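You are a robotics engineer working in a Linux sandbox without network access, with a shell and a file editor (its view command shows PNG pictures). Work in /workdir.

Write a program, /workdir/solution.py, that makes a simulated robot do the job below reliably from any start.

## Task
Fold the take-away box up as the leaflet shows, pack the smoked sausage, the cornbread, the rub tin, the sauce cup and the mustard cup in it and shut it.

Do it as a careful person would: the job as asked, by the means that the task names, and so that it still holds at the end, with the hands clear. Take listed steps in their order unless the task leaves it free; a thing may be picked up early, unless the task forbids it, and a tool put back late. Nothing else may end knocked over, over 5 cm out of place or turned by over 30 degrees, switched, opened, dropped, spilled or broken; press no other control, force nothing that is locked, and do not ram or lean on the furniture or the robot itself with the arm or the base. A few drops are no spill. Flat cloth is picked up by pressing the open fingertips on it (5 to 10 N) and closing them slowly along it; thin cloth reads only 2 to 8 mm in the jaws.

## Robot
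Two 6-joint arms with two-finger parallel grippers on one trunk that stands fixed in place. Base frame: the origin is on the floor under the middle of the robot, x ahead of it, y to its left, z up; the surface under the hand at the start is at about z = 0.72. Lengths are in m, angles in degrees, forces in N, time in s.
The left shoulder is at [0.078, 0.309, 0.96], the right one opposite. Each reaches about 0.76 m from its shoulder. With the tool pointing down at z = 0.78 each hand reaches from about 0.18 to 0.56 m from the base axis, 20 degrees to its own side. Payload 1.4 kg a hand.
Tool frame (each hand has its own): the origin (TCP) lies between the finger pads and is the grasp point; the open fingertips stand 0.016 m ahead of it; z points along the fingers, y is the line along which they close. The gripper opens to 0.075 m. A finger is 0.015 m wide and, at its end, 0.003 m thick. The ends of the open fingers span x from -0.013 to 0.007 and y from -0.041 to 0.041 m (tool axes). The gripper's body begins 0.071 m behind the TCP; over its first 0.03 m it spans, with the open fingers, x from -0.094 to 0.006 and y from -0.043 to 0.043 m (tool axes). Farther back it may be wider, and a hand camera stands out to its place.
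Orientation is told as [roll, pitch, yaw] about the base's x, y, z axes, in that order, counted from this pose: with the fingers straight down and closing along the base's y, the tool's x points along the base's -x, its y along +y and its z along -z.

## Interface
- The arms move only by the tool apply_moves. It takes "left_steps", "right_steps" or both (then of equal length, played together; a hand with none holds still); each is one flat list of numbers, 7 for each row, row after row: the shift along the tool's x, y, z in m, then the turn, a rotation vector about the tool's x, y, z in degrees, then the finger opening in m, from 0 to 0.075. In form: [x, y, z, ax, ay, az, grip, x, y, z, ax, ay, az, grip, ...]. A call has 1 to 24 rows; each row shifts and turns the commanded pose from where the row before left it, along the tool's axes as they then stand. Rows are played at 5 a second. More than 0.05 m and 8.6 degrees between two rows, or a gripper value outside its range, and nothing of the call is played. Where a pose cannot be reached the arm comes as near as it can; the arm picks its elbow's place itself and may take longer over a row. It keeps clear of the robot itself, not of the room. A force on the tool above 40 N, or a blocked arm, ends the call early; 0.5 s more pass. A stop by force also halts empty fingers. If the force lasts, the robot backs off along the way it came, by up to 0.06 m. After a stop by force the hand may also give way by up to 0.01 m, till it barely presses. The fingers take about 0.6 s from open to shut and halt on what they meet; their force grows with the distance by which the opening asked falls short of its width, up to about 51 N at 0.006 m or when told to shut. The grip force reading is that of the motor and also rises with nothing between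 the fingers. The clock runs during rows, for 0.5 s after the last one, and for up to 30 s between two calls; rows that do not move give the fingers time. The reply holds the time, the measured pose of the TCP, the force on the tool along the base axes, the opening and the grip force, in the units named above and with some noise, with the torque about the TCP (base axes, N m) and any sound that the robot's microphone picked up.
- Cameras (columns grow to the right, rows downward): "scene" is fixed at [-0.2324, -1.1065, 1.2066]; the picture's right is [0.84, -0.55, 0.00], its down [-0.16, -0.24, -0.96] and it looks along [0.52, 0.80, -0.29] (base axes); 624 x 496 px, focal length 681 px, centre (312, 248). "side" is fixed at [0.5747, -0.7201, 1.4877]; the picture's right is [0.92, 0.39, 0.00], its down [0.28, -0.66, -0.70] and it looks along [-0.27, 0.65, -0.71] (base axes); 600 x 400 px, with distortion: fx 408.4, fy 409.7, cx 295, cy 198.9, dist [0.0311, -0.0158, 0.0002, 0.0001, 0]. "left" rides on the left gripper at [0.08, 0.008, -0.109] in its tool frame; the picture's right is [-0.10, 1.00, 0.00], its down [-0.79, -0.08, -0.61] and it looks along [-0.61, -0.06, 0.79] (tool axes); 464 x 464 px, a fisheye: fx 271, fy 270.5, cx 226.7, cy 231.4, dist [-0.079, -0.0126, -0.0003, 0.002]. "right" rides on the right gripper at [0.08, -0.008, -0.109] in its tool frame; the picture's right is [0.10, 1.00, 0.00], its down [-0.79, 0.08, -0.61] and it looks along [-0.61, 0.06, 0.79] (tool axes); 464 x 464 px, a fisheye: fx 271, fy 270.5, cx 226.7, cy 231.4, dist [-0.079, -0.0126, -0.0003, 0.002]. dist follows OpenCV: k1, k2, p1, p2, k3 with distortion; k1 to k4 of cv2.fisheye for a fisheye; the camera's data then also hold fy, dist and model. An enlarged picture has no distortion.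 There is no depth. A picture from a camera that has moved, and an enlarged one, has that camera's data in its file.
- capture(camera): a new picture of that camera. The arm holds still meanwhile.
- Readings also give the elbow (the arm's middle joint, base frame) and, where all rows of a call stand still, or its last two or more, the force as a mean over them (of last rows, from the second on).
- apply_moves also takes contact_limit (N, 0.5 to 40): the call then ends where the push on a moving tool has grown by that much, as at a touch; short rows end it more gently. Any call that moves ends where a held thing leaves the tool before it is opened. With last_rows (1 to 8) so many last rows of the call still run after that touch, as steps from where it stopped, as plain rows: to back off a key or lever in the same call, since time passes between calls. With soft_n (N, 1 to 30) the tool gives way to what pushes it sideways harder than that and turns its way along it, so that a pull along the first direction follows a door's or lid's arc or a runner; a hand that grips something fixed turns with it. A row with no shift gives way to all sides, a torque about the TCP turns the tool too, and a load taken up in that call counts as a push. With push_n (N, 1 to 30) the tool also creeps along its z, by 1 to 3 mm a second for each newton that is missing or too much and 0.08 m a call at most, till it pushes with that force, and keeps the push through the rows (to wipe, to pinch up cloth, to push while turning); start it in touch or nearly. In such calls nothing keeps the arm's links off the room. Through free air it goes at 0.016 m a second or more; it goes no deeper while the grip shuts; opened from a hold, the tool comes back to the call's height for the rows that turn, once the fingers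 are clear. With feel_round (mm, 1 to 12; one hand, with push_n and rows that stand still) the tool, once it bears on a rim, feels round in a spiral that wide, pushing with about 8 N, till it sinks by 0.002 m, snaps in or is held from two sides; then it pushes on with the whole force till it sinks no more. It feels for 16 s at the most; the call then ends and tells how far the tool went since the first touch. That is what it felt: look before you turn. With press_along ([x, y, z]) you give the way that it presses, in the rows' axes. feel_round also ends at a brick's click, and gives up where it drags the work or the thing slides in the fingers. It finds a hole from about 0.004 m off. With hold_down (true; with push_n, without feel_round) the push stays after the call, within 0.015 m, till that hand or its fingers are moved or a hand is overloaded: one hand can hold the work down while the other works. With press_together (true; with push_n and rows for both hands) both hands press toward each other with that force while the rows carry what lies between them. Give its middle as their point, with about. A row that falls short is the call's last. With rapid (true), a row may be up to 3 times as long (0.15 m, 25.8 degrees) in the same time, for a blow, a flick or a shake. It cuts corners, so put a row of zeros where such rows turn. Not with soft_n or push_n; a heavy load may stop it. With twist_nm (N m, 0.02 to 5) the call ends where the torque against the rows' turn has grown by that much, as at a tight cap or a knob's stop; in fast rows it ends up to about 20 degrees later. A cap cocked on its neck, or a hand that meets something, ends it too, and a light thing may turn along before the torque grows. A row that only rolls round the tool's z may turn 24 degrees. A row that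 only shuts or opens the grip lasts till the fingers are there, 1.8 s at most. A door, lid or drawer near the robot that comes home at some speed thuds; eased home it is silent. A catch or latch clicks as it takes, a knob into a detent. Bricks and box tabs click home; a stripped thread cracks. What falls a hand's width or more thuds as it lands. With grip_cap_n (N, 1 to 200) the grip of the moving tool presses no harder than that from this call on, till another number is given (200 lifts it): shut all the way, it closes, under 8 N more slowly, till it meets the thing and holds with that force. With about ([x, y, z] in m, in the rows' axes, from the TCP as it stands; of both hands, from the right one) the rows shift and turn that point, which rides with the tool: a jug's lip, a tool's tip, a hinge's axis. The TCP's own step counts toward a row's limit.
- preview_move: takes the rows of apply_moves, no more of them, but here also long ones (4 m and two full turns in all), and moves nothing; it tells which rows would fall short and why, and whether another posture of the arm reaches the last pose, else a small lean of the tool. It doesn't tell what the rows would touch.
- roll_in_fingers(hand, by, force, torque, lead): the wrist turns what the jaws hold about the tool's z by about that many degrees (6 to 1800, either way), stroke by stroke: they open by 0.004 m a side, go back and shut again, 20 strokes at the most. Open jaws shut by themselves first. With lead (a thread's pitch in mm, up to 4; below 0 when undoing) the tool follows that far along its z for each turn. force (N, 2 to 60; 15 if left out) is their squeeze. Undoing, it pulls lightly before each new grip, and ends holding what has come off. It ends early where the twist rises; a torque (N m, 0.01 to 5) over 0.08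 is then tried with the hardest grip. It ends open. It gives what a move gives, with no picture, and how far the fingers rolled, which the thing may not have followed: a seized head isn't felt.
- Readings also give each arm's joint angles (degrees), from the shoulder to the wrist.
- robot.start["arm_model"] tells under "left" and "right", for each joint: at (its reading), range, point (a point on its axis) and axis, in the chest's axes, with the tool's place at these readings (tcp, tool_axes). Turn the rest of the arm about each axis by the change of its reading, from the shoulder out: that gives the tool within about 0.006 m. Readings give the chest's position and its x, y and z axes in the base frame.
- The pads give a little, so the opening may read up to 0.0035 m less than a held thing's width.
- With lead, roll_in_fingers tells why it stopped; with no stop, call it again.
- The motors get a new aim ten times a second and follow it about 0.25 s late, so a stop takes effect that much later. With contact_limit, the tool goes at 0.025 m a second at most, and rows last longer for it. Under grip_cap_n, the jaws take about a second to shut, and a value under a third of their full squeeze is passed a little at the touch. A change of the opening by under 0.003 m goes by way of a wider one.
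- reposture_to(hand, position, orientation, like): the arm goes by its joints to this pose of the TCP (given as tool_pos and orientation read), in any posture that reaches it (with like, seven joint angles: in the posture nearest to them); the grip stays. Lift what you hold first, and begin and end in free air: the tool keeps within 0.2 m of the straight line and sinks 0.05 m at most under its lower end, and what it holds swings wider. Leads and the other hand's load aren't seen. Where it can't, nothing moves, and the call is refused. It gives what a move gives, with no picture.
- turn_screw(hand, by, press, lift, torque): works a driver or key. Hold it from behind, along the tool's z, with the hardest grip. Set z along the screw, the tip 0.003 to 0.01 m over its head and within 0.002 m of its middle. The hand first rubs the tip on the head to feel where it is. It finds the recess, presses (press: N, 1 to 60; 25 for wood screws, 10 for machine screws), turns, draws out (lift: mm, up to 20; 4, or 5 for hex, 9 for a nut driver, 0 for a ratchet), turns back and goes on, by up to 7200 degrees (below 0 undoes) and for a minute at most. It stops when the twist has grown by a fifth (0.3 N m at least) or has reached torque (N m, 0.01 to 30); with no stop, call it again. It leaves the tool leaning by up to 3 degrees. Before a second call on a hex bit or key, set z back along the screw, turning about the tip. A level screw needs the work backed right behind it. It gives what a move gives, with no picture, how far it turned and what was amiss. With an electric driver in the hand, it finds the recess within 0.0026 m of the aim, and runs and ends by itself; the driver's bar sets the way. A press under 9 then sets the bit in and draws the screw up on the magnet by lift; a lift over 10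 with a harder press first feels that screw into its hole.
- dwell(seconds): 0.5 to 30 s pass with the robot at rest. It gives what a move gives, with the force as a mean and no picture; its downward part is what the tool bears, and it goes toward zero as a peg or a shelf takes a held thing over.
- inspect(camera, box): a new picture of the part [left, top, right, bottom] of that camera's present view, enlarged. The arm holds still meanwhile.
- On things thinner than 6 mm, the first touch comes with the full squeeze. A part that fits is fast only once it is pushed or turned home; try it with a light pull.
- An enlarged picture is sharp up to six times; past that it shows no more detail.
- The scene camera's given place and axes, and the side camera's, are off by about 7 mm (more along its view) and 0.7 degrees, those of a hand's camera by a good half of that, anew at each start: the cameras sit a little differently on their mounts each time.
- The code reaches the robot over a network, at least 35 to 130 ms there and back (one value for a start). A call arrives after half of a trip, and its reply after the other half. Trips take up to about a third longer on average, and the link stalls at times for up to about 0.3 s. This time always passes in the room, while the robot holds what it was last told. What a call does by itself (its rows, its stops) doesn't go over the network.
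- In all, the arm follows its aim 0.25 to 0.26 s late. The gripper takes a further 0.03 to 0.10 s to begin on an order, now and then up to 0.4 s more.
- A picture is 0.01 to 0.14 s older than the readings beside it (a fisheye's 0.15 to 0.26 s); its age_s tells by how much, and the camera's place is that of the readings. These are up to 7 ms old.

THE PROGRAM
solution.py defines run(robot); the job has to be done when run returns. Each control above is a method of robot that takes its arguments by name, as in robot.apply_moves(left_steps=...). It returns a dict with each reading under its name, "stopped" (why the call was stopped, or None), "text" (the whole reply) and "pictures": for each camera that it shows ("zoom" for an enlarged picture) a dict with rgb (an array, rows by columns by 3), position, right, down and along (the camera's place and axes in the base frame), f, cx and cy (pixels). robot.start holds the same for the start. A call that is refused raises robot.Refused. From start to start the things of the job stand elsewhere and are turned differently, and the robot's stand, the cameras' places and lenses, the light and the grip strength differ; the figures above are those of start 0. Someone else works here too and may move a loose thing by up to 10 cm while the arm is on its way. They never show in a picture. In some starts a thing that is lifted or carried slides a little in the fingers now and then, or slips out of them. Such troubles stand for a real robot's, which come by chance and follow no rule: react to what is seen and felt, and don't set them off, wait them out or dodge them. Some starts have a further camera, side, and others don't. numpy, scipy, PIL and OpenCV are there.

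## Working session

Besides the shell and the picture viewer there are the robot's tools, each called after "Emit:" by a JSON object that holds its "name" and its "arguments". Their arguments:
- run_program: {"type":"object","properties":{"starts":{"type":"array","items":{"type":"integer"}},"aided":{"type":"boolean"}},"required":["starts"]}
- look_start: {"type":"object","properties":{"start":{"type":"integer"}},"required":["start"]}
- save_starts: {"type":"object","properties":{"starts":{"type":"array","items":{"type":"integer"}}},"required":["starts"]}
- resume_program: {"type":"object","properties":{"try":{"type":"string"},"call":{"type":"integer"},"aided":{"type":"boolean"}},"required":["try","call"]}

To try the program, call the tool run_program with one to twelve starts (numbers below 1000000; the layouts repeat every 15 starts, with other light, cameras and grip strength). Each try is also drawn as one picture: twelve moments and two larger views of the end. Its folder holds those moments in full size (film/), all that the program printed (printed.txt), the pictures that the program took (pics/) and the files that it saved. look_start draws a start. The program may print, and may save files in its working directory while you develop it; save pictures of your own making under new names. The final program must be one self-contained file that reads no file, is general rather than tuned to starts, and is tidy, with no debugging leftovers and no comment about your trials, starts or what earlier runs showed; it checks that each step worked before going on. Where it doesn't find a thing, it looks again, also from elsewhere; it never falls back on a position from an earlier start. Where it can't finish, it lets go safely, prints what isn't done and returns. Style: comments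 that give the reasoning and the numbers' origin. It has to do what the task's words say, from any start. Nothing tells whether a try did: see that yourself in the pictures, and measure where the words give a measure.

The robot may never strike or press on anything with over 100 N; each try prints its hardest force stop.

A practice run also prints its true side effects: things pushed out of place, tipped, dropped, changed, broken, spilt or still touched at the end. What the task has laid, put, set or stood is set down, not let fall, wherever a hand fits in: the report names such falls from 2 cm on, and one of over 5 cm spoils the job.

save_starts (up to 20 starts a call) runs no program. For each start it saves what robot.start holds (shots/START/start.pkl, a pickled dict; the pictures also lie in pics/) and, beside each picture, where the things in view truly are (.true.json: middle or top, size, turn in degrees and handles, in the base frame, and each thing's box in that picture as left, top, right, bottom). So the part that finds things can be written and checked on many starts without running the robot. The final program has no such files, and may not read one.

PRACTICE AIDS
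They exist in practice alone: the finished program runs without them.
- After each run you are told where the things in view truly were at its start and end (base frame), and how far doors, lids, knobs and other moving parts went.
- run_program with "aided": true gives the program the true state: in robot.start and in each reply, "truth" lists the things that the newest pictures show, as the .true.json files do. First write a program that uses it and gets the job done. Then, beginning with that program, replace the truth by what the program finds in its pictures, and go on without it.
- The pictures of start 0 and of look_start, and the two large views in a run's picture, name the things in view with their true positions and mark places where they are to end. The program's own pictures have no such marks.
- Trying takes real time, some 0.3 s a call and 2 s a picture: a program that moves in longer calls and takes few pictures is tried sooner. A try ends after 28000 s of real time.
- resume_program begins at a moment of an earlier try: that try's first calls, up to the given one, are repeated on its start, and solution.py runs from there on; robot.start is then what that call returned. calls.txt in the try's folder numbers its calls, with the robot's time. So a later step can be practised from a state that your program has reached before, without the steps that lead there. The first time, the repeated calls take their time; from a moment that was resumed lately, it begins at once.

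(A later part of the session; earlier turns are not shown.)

View /workdir/tmp/a.png

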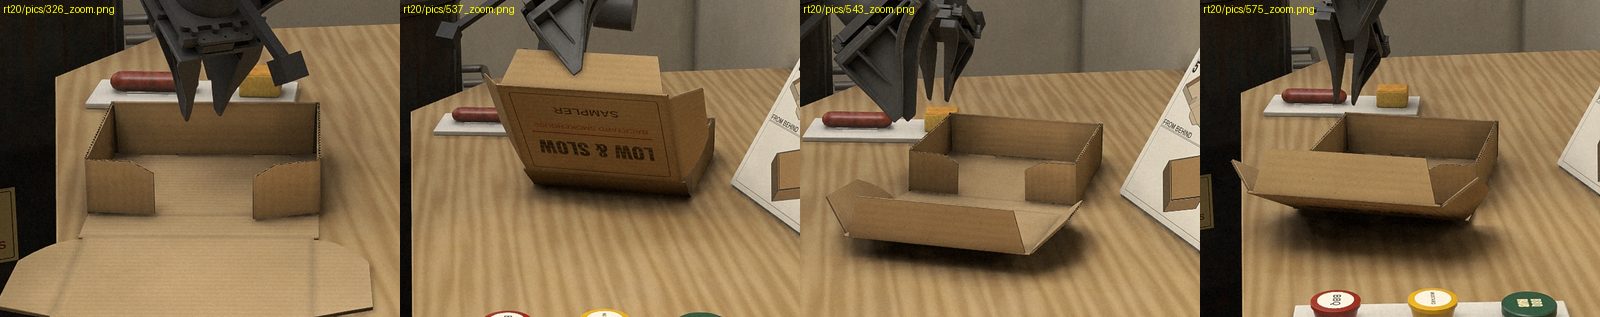

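```bash
cd /workdir && head -60 runs/064_start20/log.txt; cat src/box.py; cat src/main.py; cat src/dev.py
```

```text
PLAN back ear+ 1.7 ['r', 'l']
297 t632 measure back ear+ |  
300 t637 tucked r 84,94,36/101,93,36 e -3,39,1 F 1,16,20 w17 g0 | backE+=96 top=81 side+=91 
305 t647 measure back ear+ | backE+=83 side+=89 
PLAN back ear+ 1.6 ['r', 'l']
312 t654 measure back ear+ |  
316 t660 tucked r 86,65,34/104,65,34 e -0,11,-1 F 0,5,3 w17 g0 | backE+=158 side+=92 
321 t670 measure back ear+ | backE+=92 
PLAN back ear- 2.2 ['r', 'l']
328 t683 measure back ear- |  
332 t689 tucked r -86,69,40/-106,61,38 e -4,9,4 F 3,5,1 w22 g1 | backE-=144 side-=91 
337 t699 measure back ear- | backE-=84 
PLAN back ear- 2.0 ['r', 'l']
344 t707 measure back ear- |  | dB -2,2 -1
348 t713 tucked r -90,65,39/-106,59,38 e -5,8,4 F 2,4,0 w18 g0 | backE-=153 
353 t723 measure back ear- | backE-=91 
PLAN flap 1.0 ['r']
361 t736 closed r -23,359,2/-24,294,4 e 6,1,0 F 1,1,11 w64 g3 |  | dB -1,3 0
362 t742 shut P26-26 lean-12 r -19,359,0/-20,296,2 e 4,1,-2 F -2,1,23 w63 g8 |  
363 t745 rolled r -23,346,31/-23,296,4 e 0,-2,-2 F 0,-2,29 w57 g8 | flap=42 
368 t753 measure flap | flap=17 | dB 0,-2 0
372 t759 pinned d19 w64 r -27,354,2/-27,290,4 e 3,-1,1 F -0,1,20 w64 g4 | flap=16 
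373 t761 rolled to 66 w54 r -26,332,34/-26,294,6 e 4,-0,-1 F 1,2,14 w47 g4 | flap=68 
376 t765 measure flap | flap=32 
377 t768 pinned d24 w65 r -22,349,2/-22,284,4 e 8,-2,1 F -1,-0,21 w65 g5 | flap=31 
378 t770 rolled to 88 w47 r -24,320,30/-23,286,6 e 7,-2,-1 F 2,0,17 w41 g0 | flap=96 
381 t774 measure flap | flap=45 | dB -0,2 1
382 t777 pinned d31 w66 r -19,343,2/-18,275,4 e 11,-4,1 F -1,-2,19 w68 g0 |  
383 t780 rolled to 101 w44 r -20,308,28/-19,277,6 e 10,-5,-1 F 2,-1,16 w38 g0 | flap=112 
384 t781 closed to 146 w17 r -19,295,14/-19,282,5 e 11,2,-0 F 1,-1,17 w16 g0 | flap=144 
385 t787 held r -20,295,15/-19,282,5 e 11,3,0 F 1,1,16 w17 g0 | flap=140 
388 t791 measure flap | flap=80 
MARK s5 388
PLAN wing- 1.7 ['r']
395 t802 closed r -145,270,2/-80,270,4 e -1,-2,-0 F -0,0,5 w66 g0 |  | dB -1,2 0
396 t808 shut P21-23 lean12 r -143,269,-1/-79,269,1 e 1,-1,-3 F -0,0,22 w64 g11 |  
397 t811 rolled r -114,271,19/-78,270,1 e 13,1,-9 F -0,-1,19 w40 g0 |  
401 t815 measure wing- |  
405 t820 closed r -144,273,1/-80,274,3 e -0,1,-1 F -1,-1,5 w64 g2 | wing-=1 | dB -1,2 0
406 t827 shut P22-23 lean12 r -142,273,-3/-79,273,-1 e 1,-0,-4 F -2,-3,23 w64 g12 |  
407 t830 rolled r -118,271,21/-83,270,1 e 8,-3,-7 F -2,-1,15 w40 g0 | wing-=17 
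  look r 17 0.81 [-1. -3. -0.] [-0.   0.   0.3]
411 t835 measure wing- |  
415 t841 pinned d20 w64 r -139,271,-0/-77,271,1 e 1,-1,-2 F -0,-2,16 w63 g0 |  
416 t843 rolled to 66 w54 r -112,271,29/-74,271,2 e 6,-1,-5 F -4,-0,9 w46 g2 | wing-=60 | dB 6,-1 -1
  look r 17 0.74 [-12.  -4.  -0.] [-0.1  0.1  1.3]
  cheat [-5.  2.]
419 t847 measure wing- | wing-=26 
423 t853 pinned d23 w65 r -139,271,1/-77,271,1 e -1,-1,-1 F 1,-2,16 w62 g0 | wing-=20 | dB 1,-2 0
424 t855 rolled to 80 w50 r -109,271,27/-75,270,2 e 3,-1,-5 F -4,-1,10 w42 g2 | wing-=57 | dB 7,-3 -3
  look r 16 0.76 [-18.  -3.  -1.] [ 0.1 -0.1  2.4]
  cheat [-7.  6.]
427 t859 measure wing- | wing-=27 
431 t865 pinned d23 w65 r -138,270,1/-76,271,1 e -1,-1,-1 F 0,-1,16 w63 g0 |  
432 t867 rolled to 82 w49 r -108,270,27/-74,270,2 e 3,-2,-5 F -3,-0,10 w42 g0 | wing-=73 | dB 3,-1 -1
  look r 15 0.79 [-13.  -6.   0.] [-0.1  0.2  1.9]
  cheat [-4.  2.]
435 t871 measure wing- | wing-=33 
436 t874 pinned d25 w65 r -134,269,0/-71,269,1 e 2,-3,-2 F 1,-1,16 w63 g0 |  | dB 1,-2 -1
437 t876 rolled to 93 w45 r -103,268,24/-74,268,2 e 1,-4,-5 F -2,-1,11 w37 g3 | wing-=93 backE+=92 


# ---------------------------------------------------------------- the box

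# Box frame: origin on the table under the floor's middle, y toward the lid, x across. Panels are given as they
# lie in the flat blank: parent, a point on the crease, the way the panel extends from it, and its outline.
CARD = 0.003
PANELS = {'floor': (None, None, None, [(-.1015, -.089), (.1015, -.089), (.1015, .089), (-.1015, .089)])}
for name, parent, y0, y1, w0, w1 in (('front', 'floor', -.089, -.142, .102, .102), ('top', 'front', -.142, -.149, .0985, .0985),
                                     ('inner', 'top', -.149, -.1997, .0985, .096), ('back', 'floor', .089, .142, .102, .102),
                                     ('lid', 'back', .142, .310, .097, .097), ('flap', 'lid', .310, .356, .095, .082)):
    PANELS[name] = (parent, (0, y0), (0, np.sign(y0)), [(-w0, y0), (w0, y0), (w1, y1), (-w1, y1)])
for x, tag in ((1, '+'), (-1, '-')):
    PANELS['side' + tag] = ('floor', (.1015 * x, 0), (x, 0), np.multiply([(.1015, -.0857), (.1545, -.0857), (.1545, .0857), (.1015, .0857)], (x, 1)))
    for y, end in ((-1, 'front ear'), (1, 'back ear')):
        PANELS[end + tag] = ('side' + tag, (.129 * x, .0857 * y), (0, y),
                             np.multiply([(.105, .0857), (.153, .0857), (.153, .126), (.141, .1455), (.105, .1455)], (x, y)))
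    PANELS['wing' + tag] = ('lid', (.097 * x, .242), (x, 0), np.multiply(
        [(.097, .149), (.108, .152), (.122, .164), (.134, .18), (.142, .198), (.142, .286), (.097, .304)], (x, 1)))


def unfold(angles):
    """For each panel, the transform from its place in the flat blank to its place at these crease angles (degrees)."""
    T = {'floor': np.eye(4)}
    for name, (parent, point, out, _) in PANELS.items():
        if parent:
            p = np.array([*point, CARD / 2])
            R = rv(rad(angles.get(name, 0)) * np.array([out[1], -out[0], 0.0]))
            T[name] = T[parent] @ pose(p - R @ p, R)
    return T


def slabs(B, angles, without=()):
    """The panels as (pose, half size) of cuboids in the base frame."""
    out = []
    for name, T in unfold(angles).items():
        if name not in without:
            low, high = np.min(PANELS[name][3], 0), np.max(PANELS[name][3], 0)
            out.append((B @ T @ pose([*(low + high) / 2, CARD / 2]), np.array([*(high - low) / 2, CARD / 2])))
    return out


# ---------------------------------------------------------------- the job, step by step

EARS = ('front ear+', 'front ear-', 'back ear+', 'back ear-')
# The leaflet's steps. Within one the order is free. For each part: the angles it is to leave, and the least that will do.
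STEPS = [{'side+': ({'side+': 93}, 90), 'side-': ({'side-': 93}, 90)},
         {ear: ({ear: 88}, 87 if 'back' in ear else 82) for ear in EARS},
         {'edge': ({'inner': 11}, 8)},
         {'front': ({'front': 90, 'top': 90, 'inner': 90}, 255)},
         {'flap': ({'flap': 84}, 78)},
         {'wing+': ({'wing+': 54}, 44), 'wing-': ({'wing-': 54}, 44)},
         {'raise': ({'back': 22, 'lid': 0}, 14)},
         {'swing': ({'back': 48, 'lid': 10}, 45)}]
FOLD_TO = {'wing': 110, 'flap': 146}
GOOD = 3.0
LIFTED = 11


class Job(Packer):
    def plan(self, part):
        if part in EARS:
            tuck = self.plan_tuck(part)
            if self.angles[part] > TWISTED:
                return tuck
            twist = self.plan_ear(part)
            return (max(twist[0], tuck[0]), *twist[1:])
        if part.startswith('side'):
            stroke = self.plan_side(part)
            if self.angles[part] > LIFTED:
                return stroke
            pinch = self.plan_pinch(part)
            return (max(pinch[0], stroke[0]), *pinch[1:])
        special = {'edge': lambda: self.plan_pinch('inner'), 'front': self.plan_front, 'raise': self.plan_raise,
                   'swing': self.plan_swing, 'wings': self.plan_wings, 'shut': self.plan_shut}
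        return special.get(part, lambda: self.plan_pinch(part))()

    def reached(self, part):
        goal, least = next(step[part] for step in STEPS if part in step)
        return sum(self.angles[name] for name in (('front', 'top', 'inner') if part == 'edge' else goal)) >= least

    def slides(self, shifts, turns):
        """Those poses near the present one to which the box can be slid straight, clear of all else and well on the table."""
        places = unfold(self.angles)
        rim = apply(np.array([places[name] for name in MARK_PANEL[~MARK_CREASE]]), MARK_MIDDLE[~MARK_CREASE])
        at = lambda t: pose(self.B[:3, 3] + t * np.c_[shifts, np.zeros(len(shifts))], RZ(t * turns) @ self.B[:3, :3])
        room = [clearance(apply(at(t)[:, None], rim), self.fixed).min(1) for t in (0, 0.33, 0.67, 1)]
        # The floor has to bear the pins, and the blank's middle, which lies toward the lid, must not come near the edge.
        borne = self.inland(apply(at(1)[:, None], [[0, -0.05, 0], [0, 0.12, 0]])).min(1) > 0.055
        return borne & (np.min(room[1:3], 0) > np.minimum(room[0], 0) - 0.004) & (room[3] > np.minimum(room[0], 0.004)), at(1)

    def place_for(self, parts, later):
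        """The pose of the box from which one of these parts can be done well, and as many as may be of the others and the
        later ones, each given with the angles that it will start from."""
        B, angles, rng = self.B, self.angles, np.random.default_rng(0)

        def cost(goal, part, state, rough=True):
            self.B, self.angles, self.rough = goal, state, rough
            try:
                return self.plan(part)[0]
            finally:
                self.B, self.angles, self.rough = B, angles, False

        tried, centres = [], np.zeros((1, 3))
        for spread, count in (([0.09, 0.1, 70 if 'wings' in parts else 20], 110), ([0.025, 0.03, 8], 50), ([0.012, 0.015, 4], 25)):
            moves = centres[rng.integers(len(centres), size=2000)] + rng.normal(size=(2000, 3)) * spread
            free, goals = self.slides(moves[:, :2], moves[:, 2])
            for move, goal in list(zip(moves[free], goals[free]))[:count]:
                costs = np.sort([min(cost(goal, part, angles), 60) for part in parts])
                score = 2 * costs[0] + np.minimum(costs[1:], 2 * GOOD).sum() / 2 + 3 * norm(move[:2]) + abs(move[2]) / 80
                for part, state in later:
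                    score += min(cost(goal, part, state) if score < min(tried, default=[np.inf])[0] + 3 else np.inf, 2 * GOOD) / 3
                tried.append((score, *move))
            centres = np.array(sorted(tried)[:4] or [(0, 0, 0, 0)])[:, 1:]
        best = NOTHING
        for _, *move in sorted(tried)[:8]:
            goal = self.slides(np.array([move[:2]]), np.array(move[2:]))[1][0]
            drag = self.plan_drag(goal)
            if drag[0] < 30:
                best = min(best, (min(cost(goal, part, angles, False) for part in parts) + drag[0] / 3, goal, drag[1]), key=lambda b: b[0])
            if best[0] < GOOD:
                break
        return best

    def choose(self, parts, later):
        """The part that goes best and its plans, after moving the box if none goes well where it lies."""
        for moves_left in (2, 1, 0):
            best, part = min(((self.plan(part), part) for part in parts), key=lambda b: b[0][0])
            log('PLAN', part, '%.1f' % best[0], [p.arm.side[0] for p in best[1:]])
            if best[0] < GOOD or not moves_left:
                break
            better = self.place_for(parts, later)
            log('PLACE %.1f' % better[0], *([better[1][:2, 3].round(3), np.degrees(np.arctan2(better[1][1, 0], better[1][0, 0])).round()] if better[1:] else []))
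            if not better[0] < best[0] - 1.5:
                break
            self.drag(*better[1:])
        if best[0] > 30:
            raise Trouble('no way is found to fold the ' + part)
        return part, best[1:]

    def crease(self, name, plan):
        """Pinches a panel up, and folds it on pass by pass."""
        self.bring(plan)
        self.look(plan.arm)
        for _ in range(7):
            if self.angles[name] <= LIFTED:
                self.pinch_up(name, plan)
            elif name.startswith('side'):
                return
            else:
                self.crimp(name, plan, FOLD_TO[name.rstrip('+-')])
            if self.reached(name):
                return

    def do(self, part, plans):
        if part in EARS:
            (self.tuck_ear if self.angles[part] > TWISTED else self.fold_ear)(part, *plans)
        elif len(plans) == 2 and part.startswith('side'):
            self.fold_side(part, *plans)
        elif part == 'edge':
            self.bring(*plans)
            self.look(plans[0].arm)
            self.pinch_up('inner', *plans)
        elif part == 'front':
            self.roll_front(*plans)
        elif part == 'raise':
            self.raise_lid(*plans)
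        elif part == 'swing':
            self.swing_lid(*plans)
        else:
            self.crease(part, *plans)

    def ahead(self, i):
        """The next few parts after step i, each with the angles that it will start from."""
        state, later = dict(self.angles), []
        for k, step in enumerate(STEPS[i:]):
            later += [(part, dict(state)) for part in step if k]
            for goal, _ in step.values():
                state.update(goal)
        return later[:4]

    def fold_up(self, i):
        step = STEPS[i]
        for _ in range(3 * len(step) + 3):
            parts = [part for part in step if not self.reached(part)]
            if not parts:
                return
            try:
                self.do(*self.choose(parts, self.ahead(i)))
            except Trouble as trouble:
                log('TROUBLE', trouble)
                if 'no way is found' in str(trouble):
                    raise
                self.recover()
                self.sight.loosen(0.01, 3)
                for arm in self.rig.arms:
                    self.measure(arm, 'floor')
        if not all(map(self.reached, step)):
            raise Trouble('not folded far enough: ' + ', '.join(part for part in step if not self.reached(part)))


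import pickle, traceback, time
np.set_printoptions(precision=4, suppress=True, linewidth=200)
_LOG = open('log.txt', 'w')
def log(*a):
    print(*a, file=_LOG); _LOG.flush()
TN = {'front wall':'front','wall top':'top','inner wall':'inner','back wall':'back','lid':'lid','lid flap':'flap'}
for _w,_t in (('right','+'),('left','-')):
    TN.update({_w+' side':'side'+_t,_w+' front ear':'front ear'+_t,_w+' back ear':'back ear'+_t,_w+' lid wing':'wing'+_t})
class Spy:
    def __init__(s, robot):
        s.r=robot; s.start=robot.start; s.Refused=robot.Refused; s.n=0; s.truth={}; s.fresh={}; s.heard=[]; s.take(robot.start)
    def take(s, r):
        s.last=r
        if 'truth' in r:
            s.fresh={t['name'].replace('take-away box ','').replace('take-away ',''):t for t in r['truth']}; s.truth.update(s.fresh)
        s.heard+=[l for l in r.get('text','').split('\n') if any(w in l for w in ('sound','click','heard','thud','microphone'))]
    def __getattr__(s, name):
        def f(**a):
            r=getattr(s.r,name)(**a); s.n+=1; s.take(r); return r
        return f
def true_B(job):
    b=job.rig.robot.truth['box']; return pose([*b['centre'][:2],.72],RZ(b['yaw']))
def true_angles(job):
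    return {TN[n]:t['now'] for n,t in job.rig.robot.truth.items() if n in TN}

def note(job, tag='', *arms):
    sp=job.rig.robot; B=job.B; o=[]; mm=lambda v:','.join('%.0f'%(x*1e3) for x in v)
    for a in arms:
        T=inv(B)@a.T; c=apply(T,TIP); h=T[:3,1]*a.width/2
        o.append('%s %s e %s F %s w%.0f g%.0f'%(a.side[0],mm(c) if a.width<.012 else mm(c-h)+'/'+mm(c+h),mm(c-apply(inv(B)@a.aim,TIP)),mm(B[:3,:3].T@a.force/1e3),a.width*1e3,a.squeeze))
    ang={TN[n]:t['now'] for n,t in sp.fresh.items() if n in TN}; seen=job.__dict__.setdefault('_seen',{})
    ch={n:v for n,v in ang.items() if abs(v-seen.get(n,0))>.9}; seen.update(ch); tail=''
    if 'box' in sp.fresh:
        b=sp.truth['box']; d=inv(job.__dict__.get('_B',true_B(job)))@true_B(job); y=np.degrees(logm(d[:3,:3])[2])
        if norm(d[:2,3])>.0015 or abs(y)>1.1: tail='| dB %s %.0f'%(mm(d[:2,3]),y); job._B=true_B(job)
        job.__dict__.setdefault('_B',true_B(job))
        if b['tilt']>0 or b['centre'][2]>.7225: tail+=' z%.0f t%.0f'%((b['centre'][2]-.721)*1e3,b['tilt'])
    log('%d t%.0f'%(sp.n,job.rig.t),tag,*o,'|',' '.join('%s=%.0f'%(n.replace(' ear','E'),v) for n,v in ch.items()),tail,*sp.heard); sp.heard=[]
Bench.note=note
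_LOOKS=open('looks.pkl','wb')
def looked(job,shot,count,share,x):
    arm,qs,pic=shot; sp=job.rig.robot; S=job.sight; tip=lambda x:inv(box_pose(x[12:]))@fk(qs+x[S.joints(arm)],arm.s)
    d=offset(tip(S.x),tip(x))
    if count<20 or share<.62 or norm(d[:3])>.006: log('  look',arm.side[0],count,'%.2f'%share,(d[:3]*1e3).round(),np.degrees(d[3:]).round(1))
    pickle.dump(dict(n=sp.n,side=arm.side,qs=qs,pic=pic,x0=S.x,P0=S.P,x=x,mounts=S.mounts,angles=dict(job.angles),true=true_angles(job),fresh=[TN[n] for n in sp.fresh if n in TN],name=job.__dict__.get('_name'),count=count,share=share,truth=sp.truth),_LOOKS); _LOOKS.flush(); job._name=None
Bench.looked=looked
_use=Bench.use
def use(job,shot,least=18):
    ok=_use(job,shot,least); sp=job.rig.robot
    if 'box' in sp.fresh and job.bare is not None:
        if ok: job._G=inv(true_B(job))@job.B
        elif '_G' in job.__dict__:
            B=true_B(job)@job._G
            if norm(B[:2,3]-job.B[:2,3])>.003: log('  cheat',((B-job.B)[:2,3]*1e3).round()); job.believe(np.r_[job.sight.x[:12],B[:2,3],np.arctan2(B[1,0],B[0,0])],job.sight.P)
    return ok
Bench.use=use
def measure(job,arm,name):
    job.sight.loosen(.002,.6); shot=job.shot(arm); job._name=name
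    job.angles.update({n:(v if abs(v)>1.5 else 0) for n,v in true_angles(job).items()}); job.use(shot); job.note('measure '+name)
Bench.measure=measure
def snap(job, p=(0,0,0.03), half=0.13, cam='scene'):
    job.rig.run()
    c=job.rig.robot.start['pictures'][cam]; d=apply(job.B,p)-c['position']; z=d@c['along']
    u,v=c['cx']+c['f']*(d@c['right'])/z,c['cy']+c['f']*(d@c['down'])/z; h=c['f']*half/z
    H,W=c['rgb'].shape[:2]; hw=h*W/H; u=np.clip(u,hw,W-hw); v=np.clip(v,h,H-h)
    return job.rig.call('inspect',camera=cam,box=[int(u-hw),int(v-h),int(u+hw),int(v+h)])
def setup(robot):
    job=Job(Spy(robot)); job.survey(); job.note('survey %s %s'%(job.sight.x[12:].round(3),np.degrees(job.sight.x[:12]).round(1))); return job,job.rig,*job.rig.arms
def mark(job, name):
    job.rig.run(); sp=job.rig.robot
    d={k:v for k,v in job.__dict__.items() if k not in('rig','sight','views')}; d['S']=(job.sight.x,job.sight.P,job.sight.mounts)
    arms=[a.__dict__ for a in job.rig.arms]
    def plain(o):
        if isinstance(o,dict): return {k:plain(v) for k,v in o.items()}
        if isinstance(o,Arm): return '@'+o.side
        return o
    try: pickle.dump((sp.n,plain(d),arms,sp.start,sp.truth),open('mark_%s.pkl'%name,'wb')); log('MARK',name,sp.n)
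    except Exception as e: log('mark failed',e)
def restore(robot):
    n,d,arms,start,truth=pickle.load(open(RESUME,'rb'))
    sp=Spy(robot); sp.start=start; sp.n=n; sp.truth={**truth,**sp.truth}; job=Job(sp)
    by={'@'+a.side:a for a in job.rig.arms}
    job.__dict__.update({k:by.get(v,v) if isinstance(v,str) else v for k,v in d.items()})
    job.sight.x,job.sight.P,job.sight.mounts=job.S
    for a,v in zip(job.rig.arms,arms): a.__dict__.update(v)
    return job,job.rig,*job.rig.arms
def begin(robot): return restore(robot) if robot.start['t']>1 else setup(robot)
def run(robot):
    try: main(robot)
    except Exception: log(traceback.format_exc()[-700:])
```

```bash
cd /workdir && cat src/job.py | sed -n 1,330p
```

```text
# ---------------------------------------------------------------- getting about and looking

ATTITUDES = attitudes()
LEAN = np.degrees(np.arccos(np.clip(-ATTITUDES[:, 2, 2], -1, 1)))
NEAR, FAR = (0.007, 0.004, 0.002), (0.02, 0.012, 0.007, 0.004, 0.002)


class Bench:
    """The two arms, and what is known of the box and the things round it."""

    def __init__(self, robot):
        self.rig = Rig(robot)
        self.sight = Sight(self.rig.arms)
        self.B = np.eye(4)
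        self.angles = {name: 0.0 for name in PANELS if name != 'floor'}
        self.fixed, self.bare, self.rough = [], None, False

    def card(self, without=(), **angles):
        return slabs(self.B, {**self.angles, **angles}, without)

    def hinge(self, name, **angles):
        """Frame of a crease: origin on it, x along the parent panel outward, z the parent's inner normal, y along it."""
        parent, point, out, _ = PANELS[name]
        return self.B @ unfold({**self.angles, **angles})[parent] @ pose([*point, CARD / 2], turn(2, np.arctan2(out[1], out[0])))

    def inland(self, p):
        """How far inside the bare table these points lie."""
        cells = np.clip(np.rint((p[..., :2] - GRID[0, 0, :2]) / CELL).astype(int), 0, np.array(self.bare.shape) - 1)
        return self.bare[cells[..., 0], cells[..., 1]]

    def home(self, arm):
        return ik(pose([0.3, -0.36 * arm.s, 0.95], DOWN), arm.s)[0]

    def travel(self, arm, goal, grip=None, margin=0.015):
        other = self.rig.other(arm)
        way = route(arm, goal, self.card() + self.fixed, balls(other.qd, other.s, other.grip), margin)
        if way is None:
            raise Trouble('no free way for the %s arm' % arm.side)
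        for q in way:
            arm.swing(q, grip=grip)
        self.rig.run()

    def bring(self, *plans):
        """Takes the arms to the first poses of their plans; an arm without one makes way if it has to."""
        rig = self.rig
        rig.run()
        things = self.card() + self.fixed
        now = {arm: balls(arm.qd, arm.s, arm.grip) for arm in rig.arms}
        goal, grips = {plan.arm: plan.q[0] for plan in plans}, {plan.arm: plan.grip for plan in plans}
        for arm in rig.arms:
            if arm not in goal and arm_gap(now[arm], plans[0].C).min() < 0.05:
                goal[arm] = self.home(arm)
        for order in ([*goal], [*goal][::-1]):
            where, ways = dict(now), []
            for arm in order:
                there = balls(goal[arm], arm.s, grips.get(arm, arm.grip))
                ways.append(route(arm, goal[arm], things, where[rig.other(arm)]) if arm_gap(there, where[rig.other(arm)]) > 0.01 else None)
                where[arm] = there
                if ways[-1] is None:
                    break
            else:
                for arm, way in zip(order, ways):
                    for q in way:
                        arm.swing(q, grip=grips.get(arm))
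                    rig.run()
                return
        for arm in sorted(rig.arms, key=lambda arm: -arm.aim[2, 3]):
            self.travel(arm, self.home(arm))
        for plan in plans:
            self.travel(plan.arm, plan.q[0], plan.grip)

    def recover(self):
        """After a step that went wrong: both hands let go and rise, and their commands are set anew."""
        rig = self.rig
        for arm in rig.arms:
            arm.rows, arm.qd, arm.push = [], arm.q, np.zeros(3)
            arm.stay(3, grip=min(arm.width + 0.03, OPEN) if arm.width > 0.001 else 0)
            T = arm.T
            rises = [pose(h * UP + d * unit([0.06, -0.3 * arm.s, T[2, 3]] - T[:3, 3])) @ T for h in (max(0.85 - T[2, 3], 0.01), 0.05) for d in (0, 0.03, 0.07)]
            arm.line(next((U for U in rises if ik(U, arm.s)[1] > 0.03), T), v=0.1)
        try:
            rig.run(grip_cap_n=200)
        except Trouble:
            pass
        for arm in rig.arms:
            rig.sync(arm, [pose(h * UP) @ arm.T for h in (0.005, 0.02, 0.04)] + [fk(self.home(arm), arm.s)])

    def shot(self, arm):
        self.rig.rest()
        picture = self.rig.call('capture', camera=arm.side)['pictures'][arm.side]
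        return arm, arm.qs, picture

    def believe(self, x, P):
        self.sight.x, self.sight.P, self.B = x, P, box_pose(x[12:])
        for arm in self.rig.arms:
            off = x[self.sight.joints(arm)]
            arm.qd, arm.off = arm.qd + off - arm.off, off

    def known(self):
        """The panels whose place follows from the floor's: those still flat, and the locked front wall."""
        places = unfold(self.angles)
        return [name for name in PANELS if places[name][2, 2] > 0.9999 and abs(places[name][2, 3]) < 1e-3]

    def use(self, shot, least=18):
        """Refines the state with a picture, if the box shows in it about where it is expected."""
        fits = []
        for reaches in (NEAR, FAR, (0.04, 0.028) + FAR):
            fits.append(self.sight.weigh(*shot, self.angles, self.known(), reaches))
            if fits[-1][0] >= least and fits[-1][1] > 0.8:
                break
        count, share, x, P = max(fits, key=lambda fit: fit[0] * (1.1 if fit is fits[0] else 1))
        self.looked(shot, count, share, x)
        if count >= least and share > 0.6:
            self.believe(x, P)
            return True
        return False

    def look(self, arm):
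        self.sight.loosen(0.002, 0.6)
        shot = self.shot(arm)
        return shot if self.use(shot) else None

    def lookout(self, arm, inward, height=1.05):
        """A pose high over the table, turned that many degrees toward the other arm."""
        R = RZ(inward * arm.s)
        return pose(np.array([0.06, -0.3 * arm.s, height]) + 0.3 * R[:, 0], R @ RY(-12) @ DOWN)

    def survey(self):
        """Finds the cameras' mounts, the blank, the joints' offsets and what else stands on the table."""
        rig, sight = self.rig, self.sight
        shots = [(arm, arm.qs, rig.robot.start['pictures'][arm.side]) for arm in rig.arms]
        rig.sync(rig.left, [self.lookout(rig.left, a, h) for h in (1.05, 1.0) for a in (-28, -10, 10)])
        rig.sync(rig.right, [self.lookout(rig.right, a, h) for h in (1.05, 1.0) for a in (-28, -10, 10)])
        for rounds in (((-28, 38), (38, -28)), ((0, 12), (-50, 55))):
            for turns in rounds:
                for arm, inward in zip(rig.arms, turns):
                    arm.swing(ik(self.lookout(arm, inward), arm.s)[0])
                shots += [self.shot(arm) for arm in rig.arms]
            for arm in rig.arms:
                mounts = [find_mount(picture, arm.s, arm.width) for by, _, picture in shots if by is arm]
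                sight.mounts[arm.s] = max(mounts, key=lambda mount: mount[1])[0]
            guesses = [(shot, np.r_[sight.x[:12], place]) for shot in shots[2:] for place in spot_blank(View(shot[2], sight.camera(*shot[:2])))]
            fits = [sight.weigh(*shot, {}, list(PANELS), FAR, x) + (shot,) for shot, x in guesses]
            count, share, x, P, first = max(fits, key=lambda fit: fit[0] * fit[1] ** 2)
            if count > 70 and share > 0.75:
                break
        else:
            raise Trouble('the blank is not to be seen')
        self.believe(x, P)
        left = [shot for shot in shots[::-1] if shot is not first]
        for least in (70, 25):
            left = [shot for shot in left if not self.use(shot, least)]
        self.views = [View(picture, sight.camera(arm, qs)) for arm, qs, picture in shots]
        self.fixed, self.bare = map_table(self.views)


# ---------------------------------------------------------------- folding

REACH = {'side': 0.053, 'inner': 0.0507, 'wing': 0.045, 'flap': 0.046}
NOTHING = (np.inf,)
PIN = 13
CREASE = 0.004
TWISTED = 35
TUCK = {'front ear': 146, 'back ear': 154}


class Folder(Bench):
    def holds(self, arm, spots, card, widths=(OPEN,)):
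        """Ways to pin the flat card with the fingertips."""
        R = (self.B[:3, :3] @ RZ(np.arange(0, 360, 15))[:, None] @ RY([0, 15, -15, 30, -30, 45, -45]) @ DOWN).reshape(-1, 3, 3)
        p = apply(self.B, [[[*spot, h] for h in (0.085, CARD)] for spot in spots])
        T = tip_at(p[:, None], R[None, :, None]).reshape(-1, 2, 4, 4)
        cost = np.tile(0.5 * (1 - R[:, 2, 2] ** 2), len(spots)) + np.repeat(short(self.inland(p[:, 1]), 0.04, 0.055), len(R))
        return [plan for width in widths for plan in
                options(arm, T, width, cost + 3 * (OPEN - width), [[], card], self.fixed, 700, self.B, [0 * UP, -PIN * UP])]

    def with_hold(self, plans, spots, card, widths=(OPEN,)):
        """The best of these plans for one arm together with a way for the other to pin the box, on one of the spots."""
        if not plans:
            return NOTHING
        other = self.rig.other(plans[0].arm)
        if self.rough:
            # A hand pins well up to 0.5 m from its arm's column.
            return (alone(plans)[0] + short(0.58 - norm(apply(self.B, np.c_[spots, np.zeros(len(spots))]) - [0.06, -0.3 * other.s, TABLE]).min(), 0, 0.08),)
        return pair(plans, self.holds(other, spots, card, widths))

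    def press(self, plan):
        self.look(plan.arm)
        T = self.B @ plan.T[1]
        plan.arm.line(pose(0.01 * UP) @ T).line(T, v=0.04).stay(2, push=-3 * UP, at=TIP).stay(3, push=-PIN * UP)

    def check_pinned(self, arm):
        if apply(arm.T, TIP)[2] > TABLE + 0.012 or arm.force[2] < 0.4 * -arm.push[2]:
            raise Trouble('the %s hand does not pin the card' % arm.side)

    def lift(self, plan):
        plan.arm.stay(2, push=np.zeros(3)).line(self.B @ plan.T[0])
        self.rig.run()

    def plan_pinch(self, name, roll=36):
        H, r = self.hinge(name), REACH[name.rstrip('+-')]
        # The inner fingertip's place and the jaws' opening: over the panel, down, rolled, and at the end of the fold.
        inside, widths = r + 0.007 - OPEN, np.array([OPEN, OPEN, 0.05, 0.015])
        ways, costs = [], []
        for along in (0, -0.03, 0.03):
            bare = short(self.inland(apply(H, [inside + OPEN, along, 0])), 0.002, 0.012)
            spots = apply(H, [[inside, along, 0.07], [inside, along, 0], [inside, along, 0], [inside if name == 'inner' else -r, along, 0]])
            for lean in (0, -12, 12, -24, 24, -36, 36):
                for side in (1, -1):
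                    R = H[:3, :3] @ RY([0, 0, -roll, -roll]) @ RX(lean) @ RZ(90 * side) @ DOWN
                    ways.append(tip_at(spots, R, TIP + np.outer(widths, [0, side / 2, 0])))
                    costs.append((lean / 30) ** 2 + abs(along) * 5 + bare)
        ways = np.array(ways)
        pushes = np.outer([0, 22, 20, 16], -UP)
        card = self.card([name, 'top', 'front'], **{side: min(self.angles[side], 88) for side in ('side+', 'side-')})
        return alone([p for arm in self.rig.arms for p in options(arm, ways, widths, np.array(costs), [card] * 4, self.fixed, 8, self.B, pushes)])

    def pinch_up(self, name, plan, roll=30):
        """Lifts a flat panel with one hand: one fingertip pins the card inside the crease, the other squeezes
        the panel's cut edge and takes it along as the hand rolls."""
        arm, side = plan.arm, 1 - 2 * (plan.index % 2)
        H, T, inner = self.hinge(name), self.B @ plan.T[1], TIP + [0, side * OPEN / 2, 0]
        # A leaning fingertip lands on its corner, and the outer one has 3 mm farther to go than the inner.
        T = pose((0.0065 * abs(T[2, 0]) + 0.0015) * UP) @ T
        self.approach(arm, tip_at(apply(T, inner), rv(rad(2.3) * H[:3, 1]) @ T[:3, :3], inner))
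        width = OPEN - 0.011
        pin = np.array([0, side * width / 2, 0])
        arm.stay(3, push=-5 * UP, at=TIP + 0.3 * pin).stay(1, grip=width)
        self.rig.run(grip_cap_n=8)
        self.note('closed', arm)
        # From here on the aim is where the hand has got to, so that only the planned push bears on the card.
        spot, R = apply(arm.T, TIP + pin), arm.T[:3, :3]
        rolls = np.r_[0, 1.5, 3, 4.5, np.arange(6, roll + 1, 3)]
        poses = tip_at(spot, rv(-np.outer(rad(rolls), H[:3, 1])) @ R, TIP + pin)
        pushes = [arm.most(ik(U, arm.s)[0], -26 * UP, TIP + pin) for U in poses]
        arm.line(poses[0], n=3, push=pushes[0], at=TIP + 0.75 * pin).stay(1, grip=REACH[name.rstrip('+-')] - 0.006)
        # The pin slides on the card at about 0.65 of its push, and the edge slides off the pad under 11 N or so.
        self.rig.run(grip_cap_n=float(np.clip(0.56 * norm(pushes[0]), 11, 14)))
        self.note('shut P%.0f-%.0f lean%.0f' % (norm(pushes[0]), norm(pushes[-1]), np.degrees(np.arcsin(T[2, 0]))), arm)
        for a, U, push in zip(rolls[1:], poses[1:], pushes[1:]):
            arm.line(U, n=1, push=push, at=TIP + min(0.75 + a / 12, 1) * pin)
        self.rig.run()
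        self.note('rolled', arm)
        if arm.squeeze > 3:
            self.rig.call('dwell', seconds=3)
        arm.grip = OPEN
        arm.stay(2, push=0 * UP).shift(0.015 * UP + 0.008 * H[:3, 0])
        self.rig.run(grip_cap_n=200)
        arm.line(self.B @ plan.T[0])
        self.measure(arm, name)

    def crimp(self, name, plan, end, roll=36):
        """Folds a panel whose edge is off the table farther, with one hand: the inner fingertip pins the card, the outer
        finger carries the edge up as the hand rolls, and once the edge can slide on it the jaws close over the panel."""
        arm, side, r, first = plan.arm, 1 - 2 * (plan.index % 2), REACH[name.rstrip('+-')], self.angles[name]
        H = self.hinge(name)
        level = inv(H) @ self.B @ plan.T[1]
        along = apply(level, TIP)[1]
        placed = min(OPEN - 0.007 - r * np.cos(rad(first)), r + 0.004)
        d = placed - 0.005
        inner = lambda w: TIP + [0, side * w / 2, 0]
        height = lambda rho: CARD / 2 + 0.003 * np.sin(rad(max(rho, 0)))

        def width(bend, rho):
            """The opening at which the outer finger bears on the panel: with its face on the edge, later its tip on the face."""
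            a, z, rho = rad(bend - rho), height(rho), rad(rho)
            if a < np.pi / 2:
                return r * np.cos(a) + CARD / 2 * np.sin(a) + d * np.cos(rho) - z * np.sin(rho)
            return (CARD / 2 + d * np.sin(a + rho) + z * np.cos(a + rho)) / np.sin(a)

        def at(w, rho, h=0.0, d=d):
            return H @ tip_at(np.array([-d, along, height(rho) + h]), RY(-rho) @ level[:3, :3], inner(w))

        rhos = np.r_[-1, 1, np.linspace(4, roll, 8)]
        bends = rhos + np.degrees(np.arcsin(np.minimum(np.sin(rad(first)) + (d * np.sin(rad(rhos)) - 0.002) / r, np.sin(rad(max(first, 65))))))
        widths = [width(*pair) for pair in zip(bends, rhos)]
        arm.line(at(OPEN, -1, max(r * np.sin(rad(first)), 0.012) + 0.008, placed), grip=OPEN).line(at(OPEN, -1, 0.012, placed))
        if first < 30:
            self.rig.settle(arm)
        arm.line(at(OPEN, -1, 0, placed), v=0.05, push=-2 * UP, at=inner(OPEN))
        # The jaws close on the edge before the pin presses, for its friction would hold them open.
        arm.grip = widths[0] - 0.002
        arm.line(at(arm.grip, -1, 0, placed), n=3).line(at(widths[0], -1), n=3, push=-15 * UP - 2 * H[:3, 0], at=inner(widths[0]))
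        self.rig.run(grip_cap_n=12)
        self.note('pinned d%.0f w%.0f' % (d * 1e3, widths[0] * 1e3), arm)
        arm.grip = widths[-1] - 0.008
        for w, rho in zip(widths[1:], rhos[1:]):
            arm.line(at(w, rho), n=1, at=inner(w), push=-15 * UP - H[:3, 0])
        self.rig.run()
        self.note('rolled to %.0f w%.0f' % (bends[-1], widths[-1] * 1e3), arm)
        if bends[-1] > roll + 54 and end > roll + 90:
            # As far as the edge stays clear of the inner finger and the outer tip keeps a lever of 15 mm.
            A = rad(np.arange(roll + 90, end + 1))
            clear = d + (r * np.sin(A) - height(roll)) * np.tan(rad(roll)) + r * np.cos(A) > 0.001
            top = np.degrees(A[clear & (d * np.sin(rad(roll)) / np.sin(A - rad(roll)) > 0.012)].max(initial=A[0]))
            last = width(top, roll)
            for w in np.linspace(arm.grip, last, max(2, int((arm.grip - last) / 0.004) + 1))[1:]:
                arm.line(at(w, roll), n=1, grip=w, at=inner(w), push=-16 * UP)
            self.rig.run(grip_cap_n=16)
            self.note('closed to %.0f w%.0f' % (top, last * 1e3), arm)
            if top > end - 15:
                self.rig.call('dwell', seconds=5)
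                self.note('held', arm)
        arm.line(at(OPEN, roll, 0.002), n=3, grip=OPEN, push=0 * UP).line(at(OPEN, roll / 2, 0.03)).line(at(OPEN, 0, 0.07))
        self.rig.run(grip_cap_n=200)
        self.measure(arm, name)

    def sweep(self, H, R, reach, angles, along=0.0, overlap=0.013, thick=0.004):
        """Tool poses (one row of them for each orientation R) at which the shut fingertips have pushed a panel of
        that reach round its crease H to these angles: the finger's flank leads the edge, later its tip the face."""
        local = H[:3, :3].T @ R
        upward = np.arctan2(-local[:, 2, 2], -local[:, 0, 2])[:, None]
        a = rad(angles)
        b = np.maximum(a, upward)
        ray = lambda a: np.stack([np.cos(a), 0 * a, np.sin(a)], -1)
        out = ray(b - np.pi / 2)
        stand_off = CARD / 2 + np.abs(out @ local[..., :2]) @ [0.0065, thick]
        p = reach * ray(a) - overlap * ray(b) + stand_off[..., None] * out + [0, along, 0]
        T = tip_at(apply(H, p), R[:, None])
        T[..., 2, 3] += np.maximum(0, TABLE + 0.003 + np.abs(T[..., 2, :2]) @ [0.0065, 0.003] - apply(T, TIP)[..., 2])
        return T

    def approach(self, arm, T):
        """Comes down to a pose near the table, setting the joints right while the tips are still free."""
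        arm.line(pose(0.015 * UP) @ T)
        self.rig.settle(arm)
        arm.line(T, v=0.04)
```

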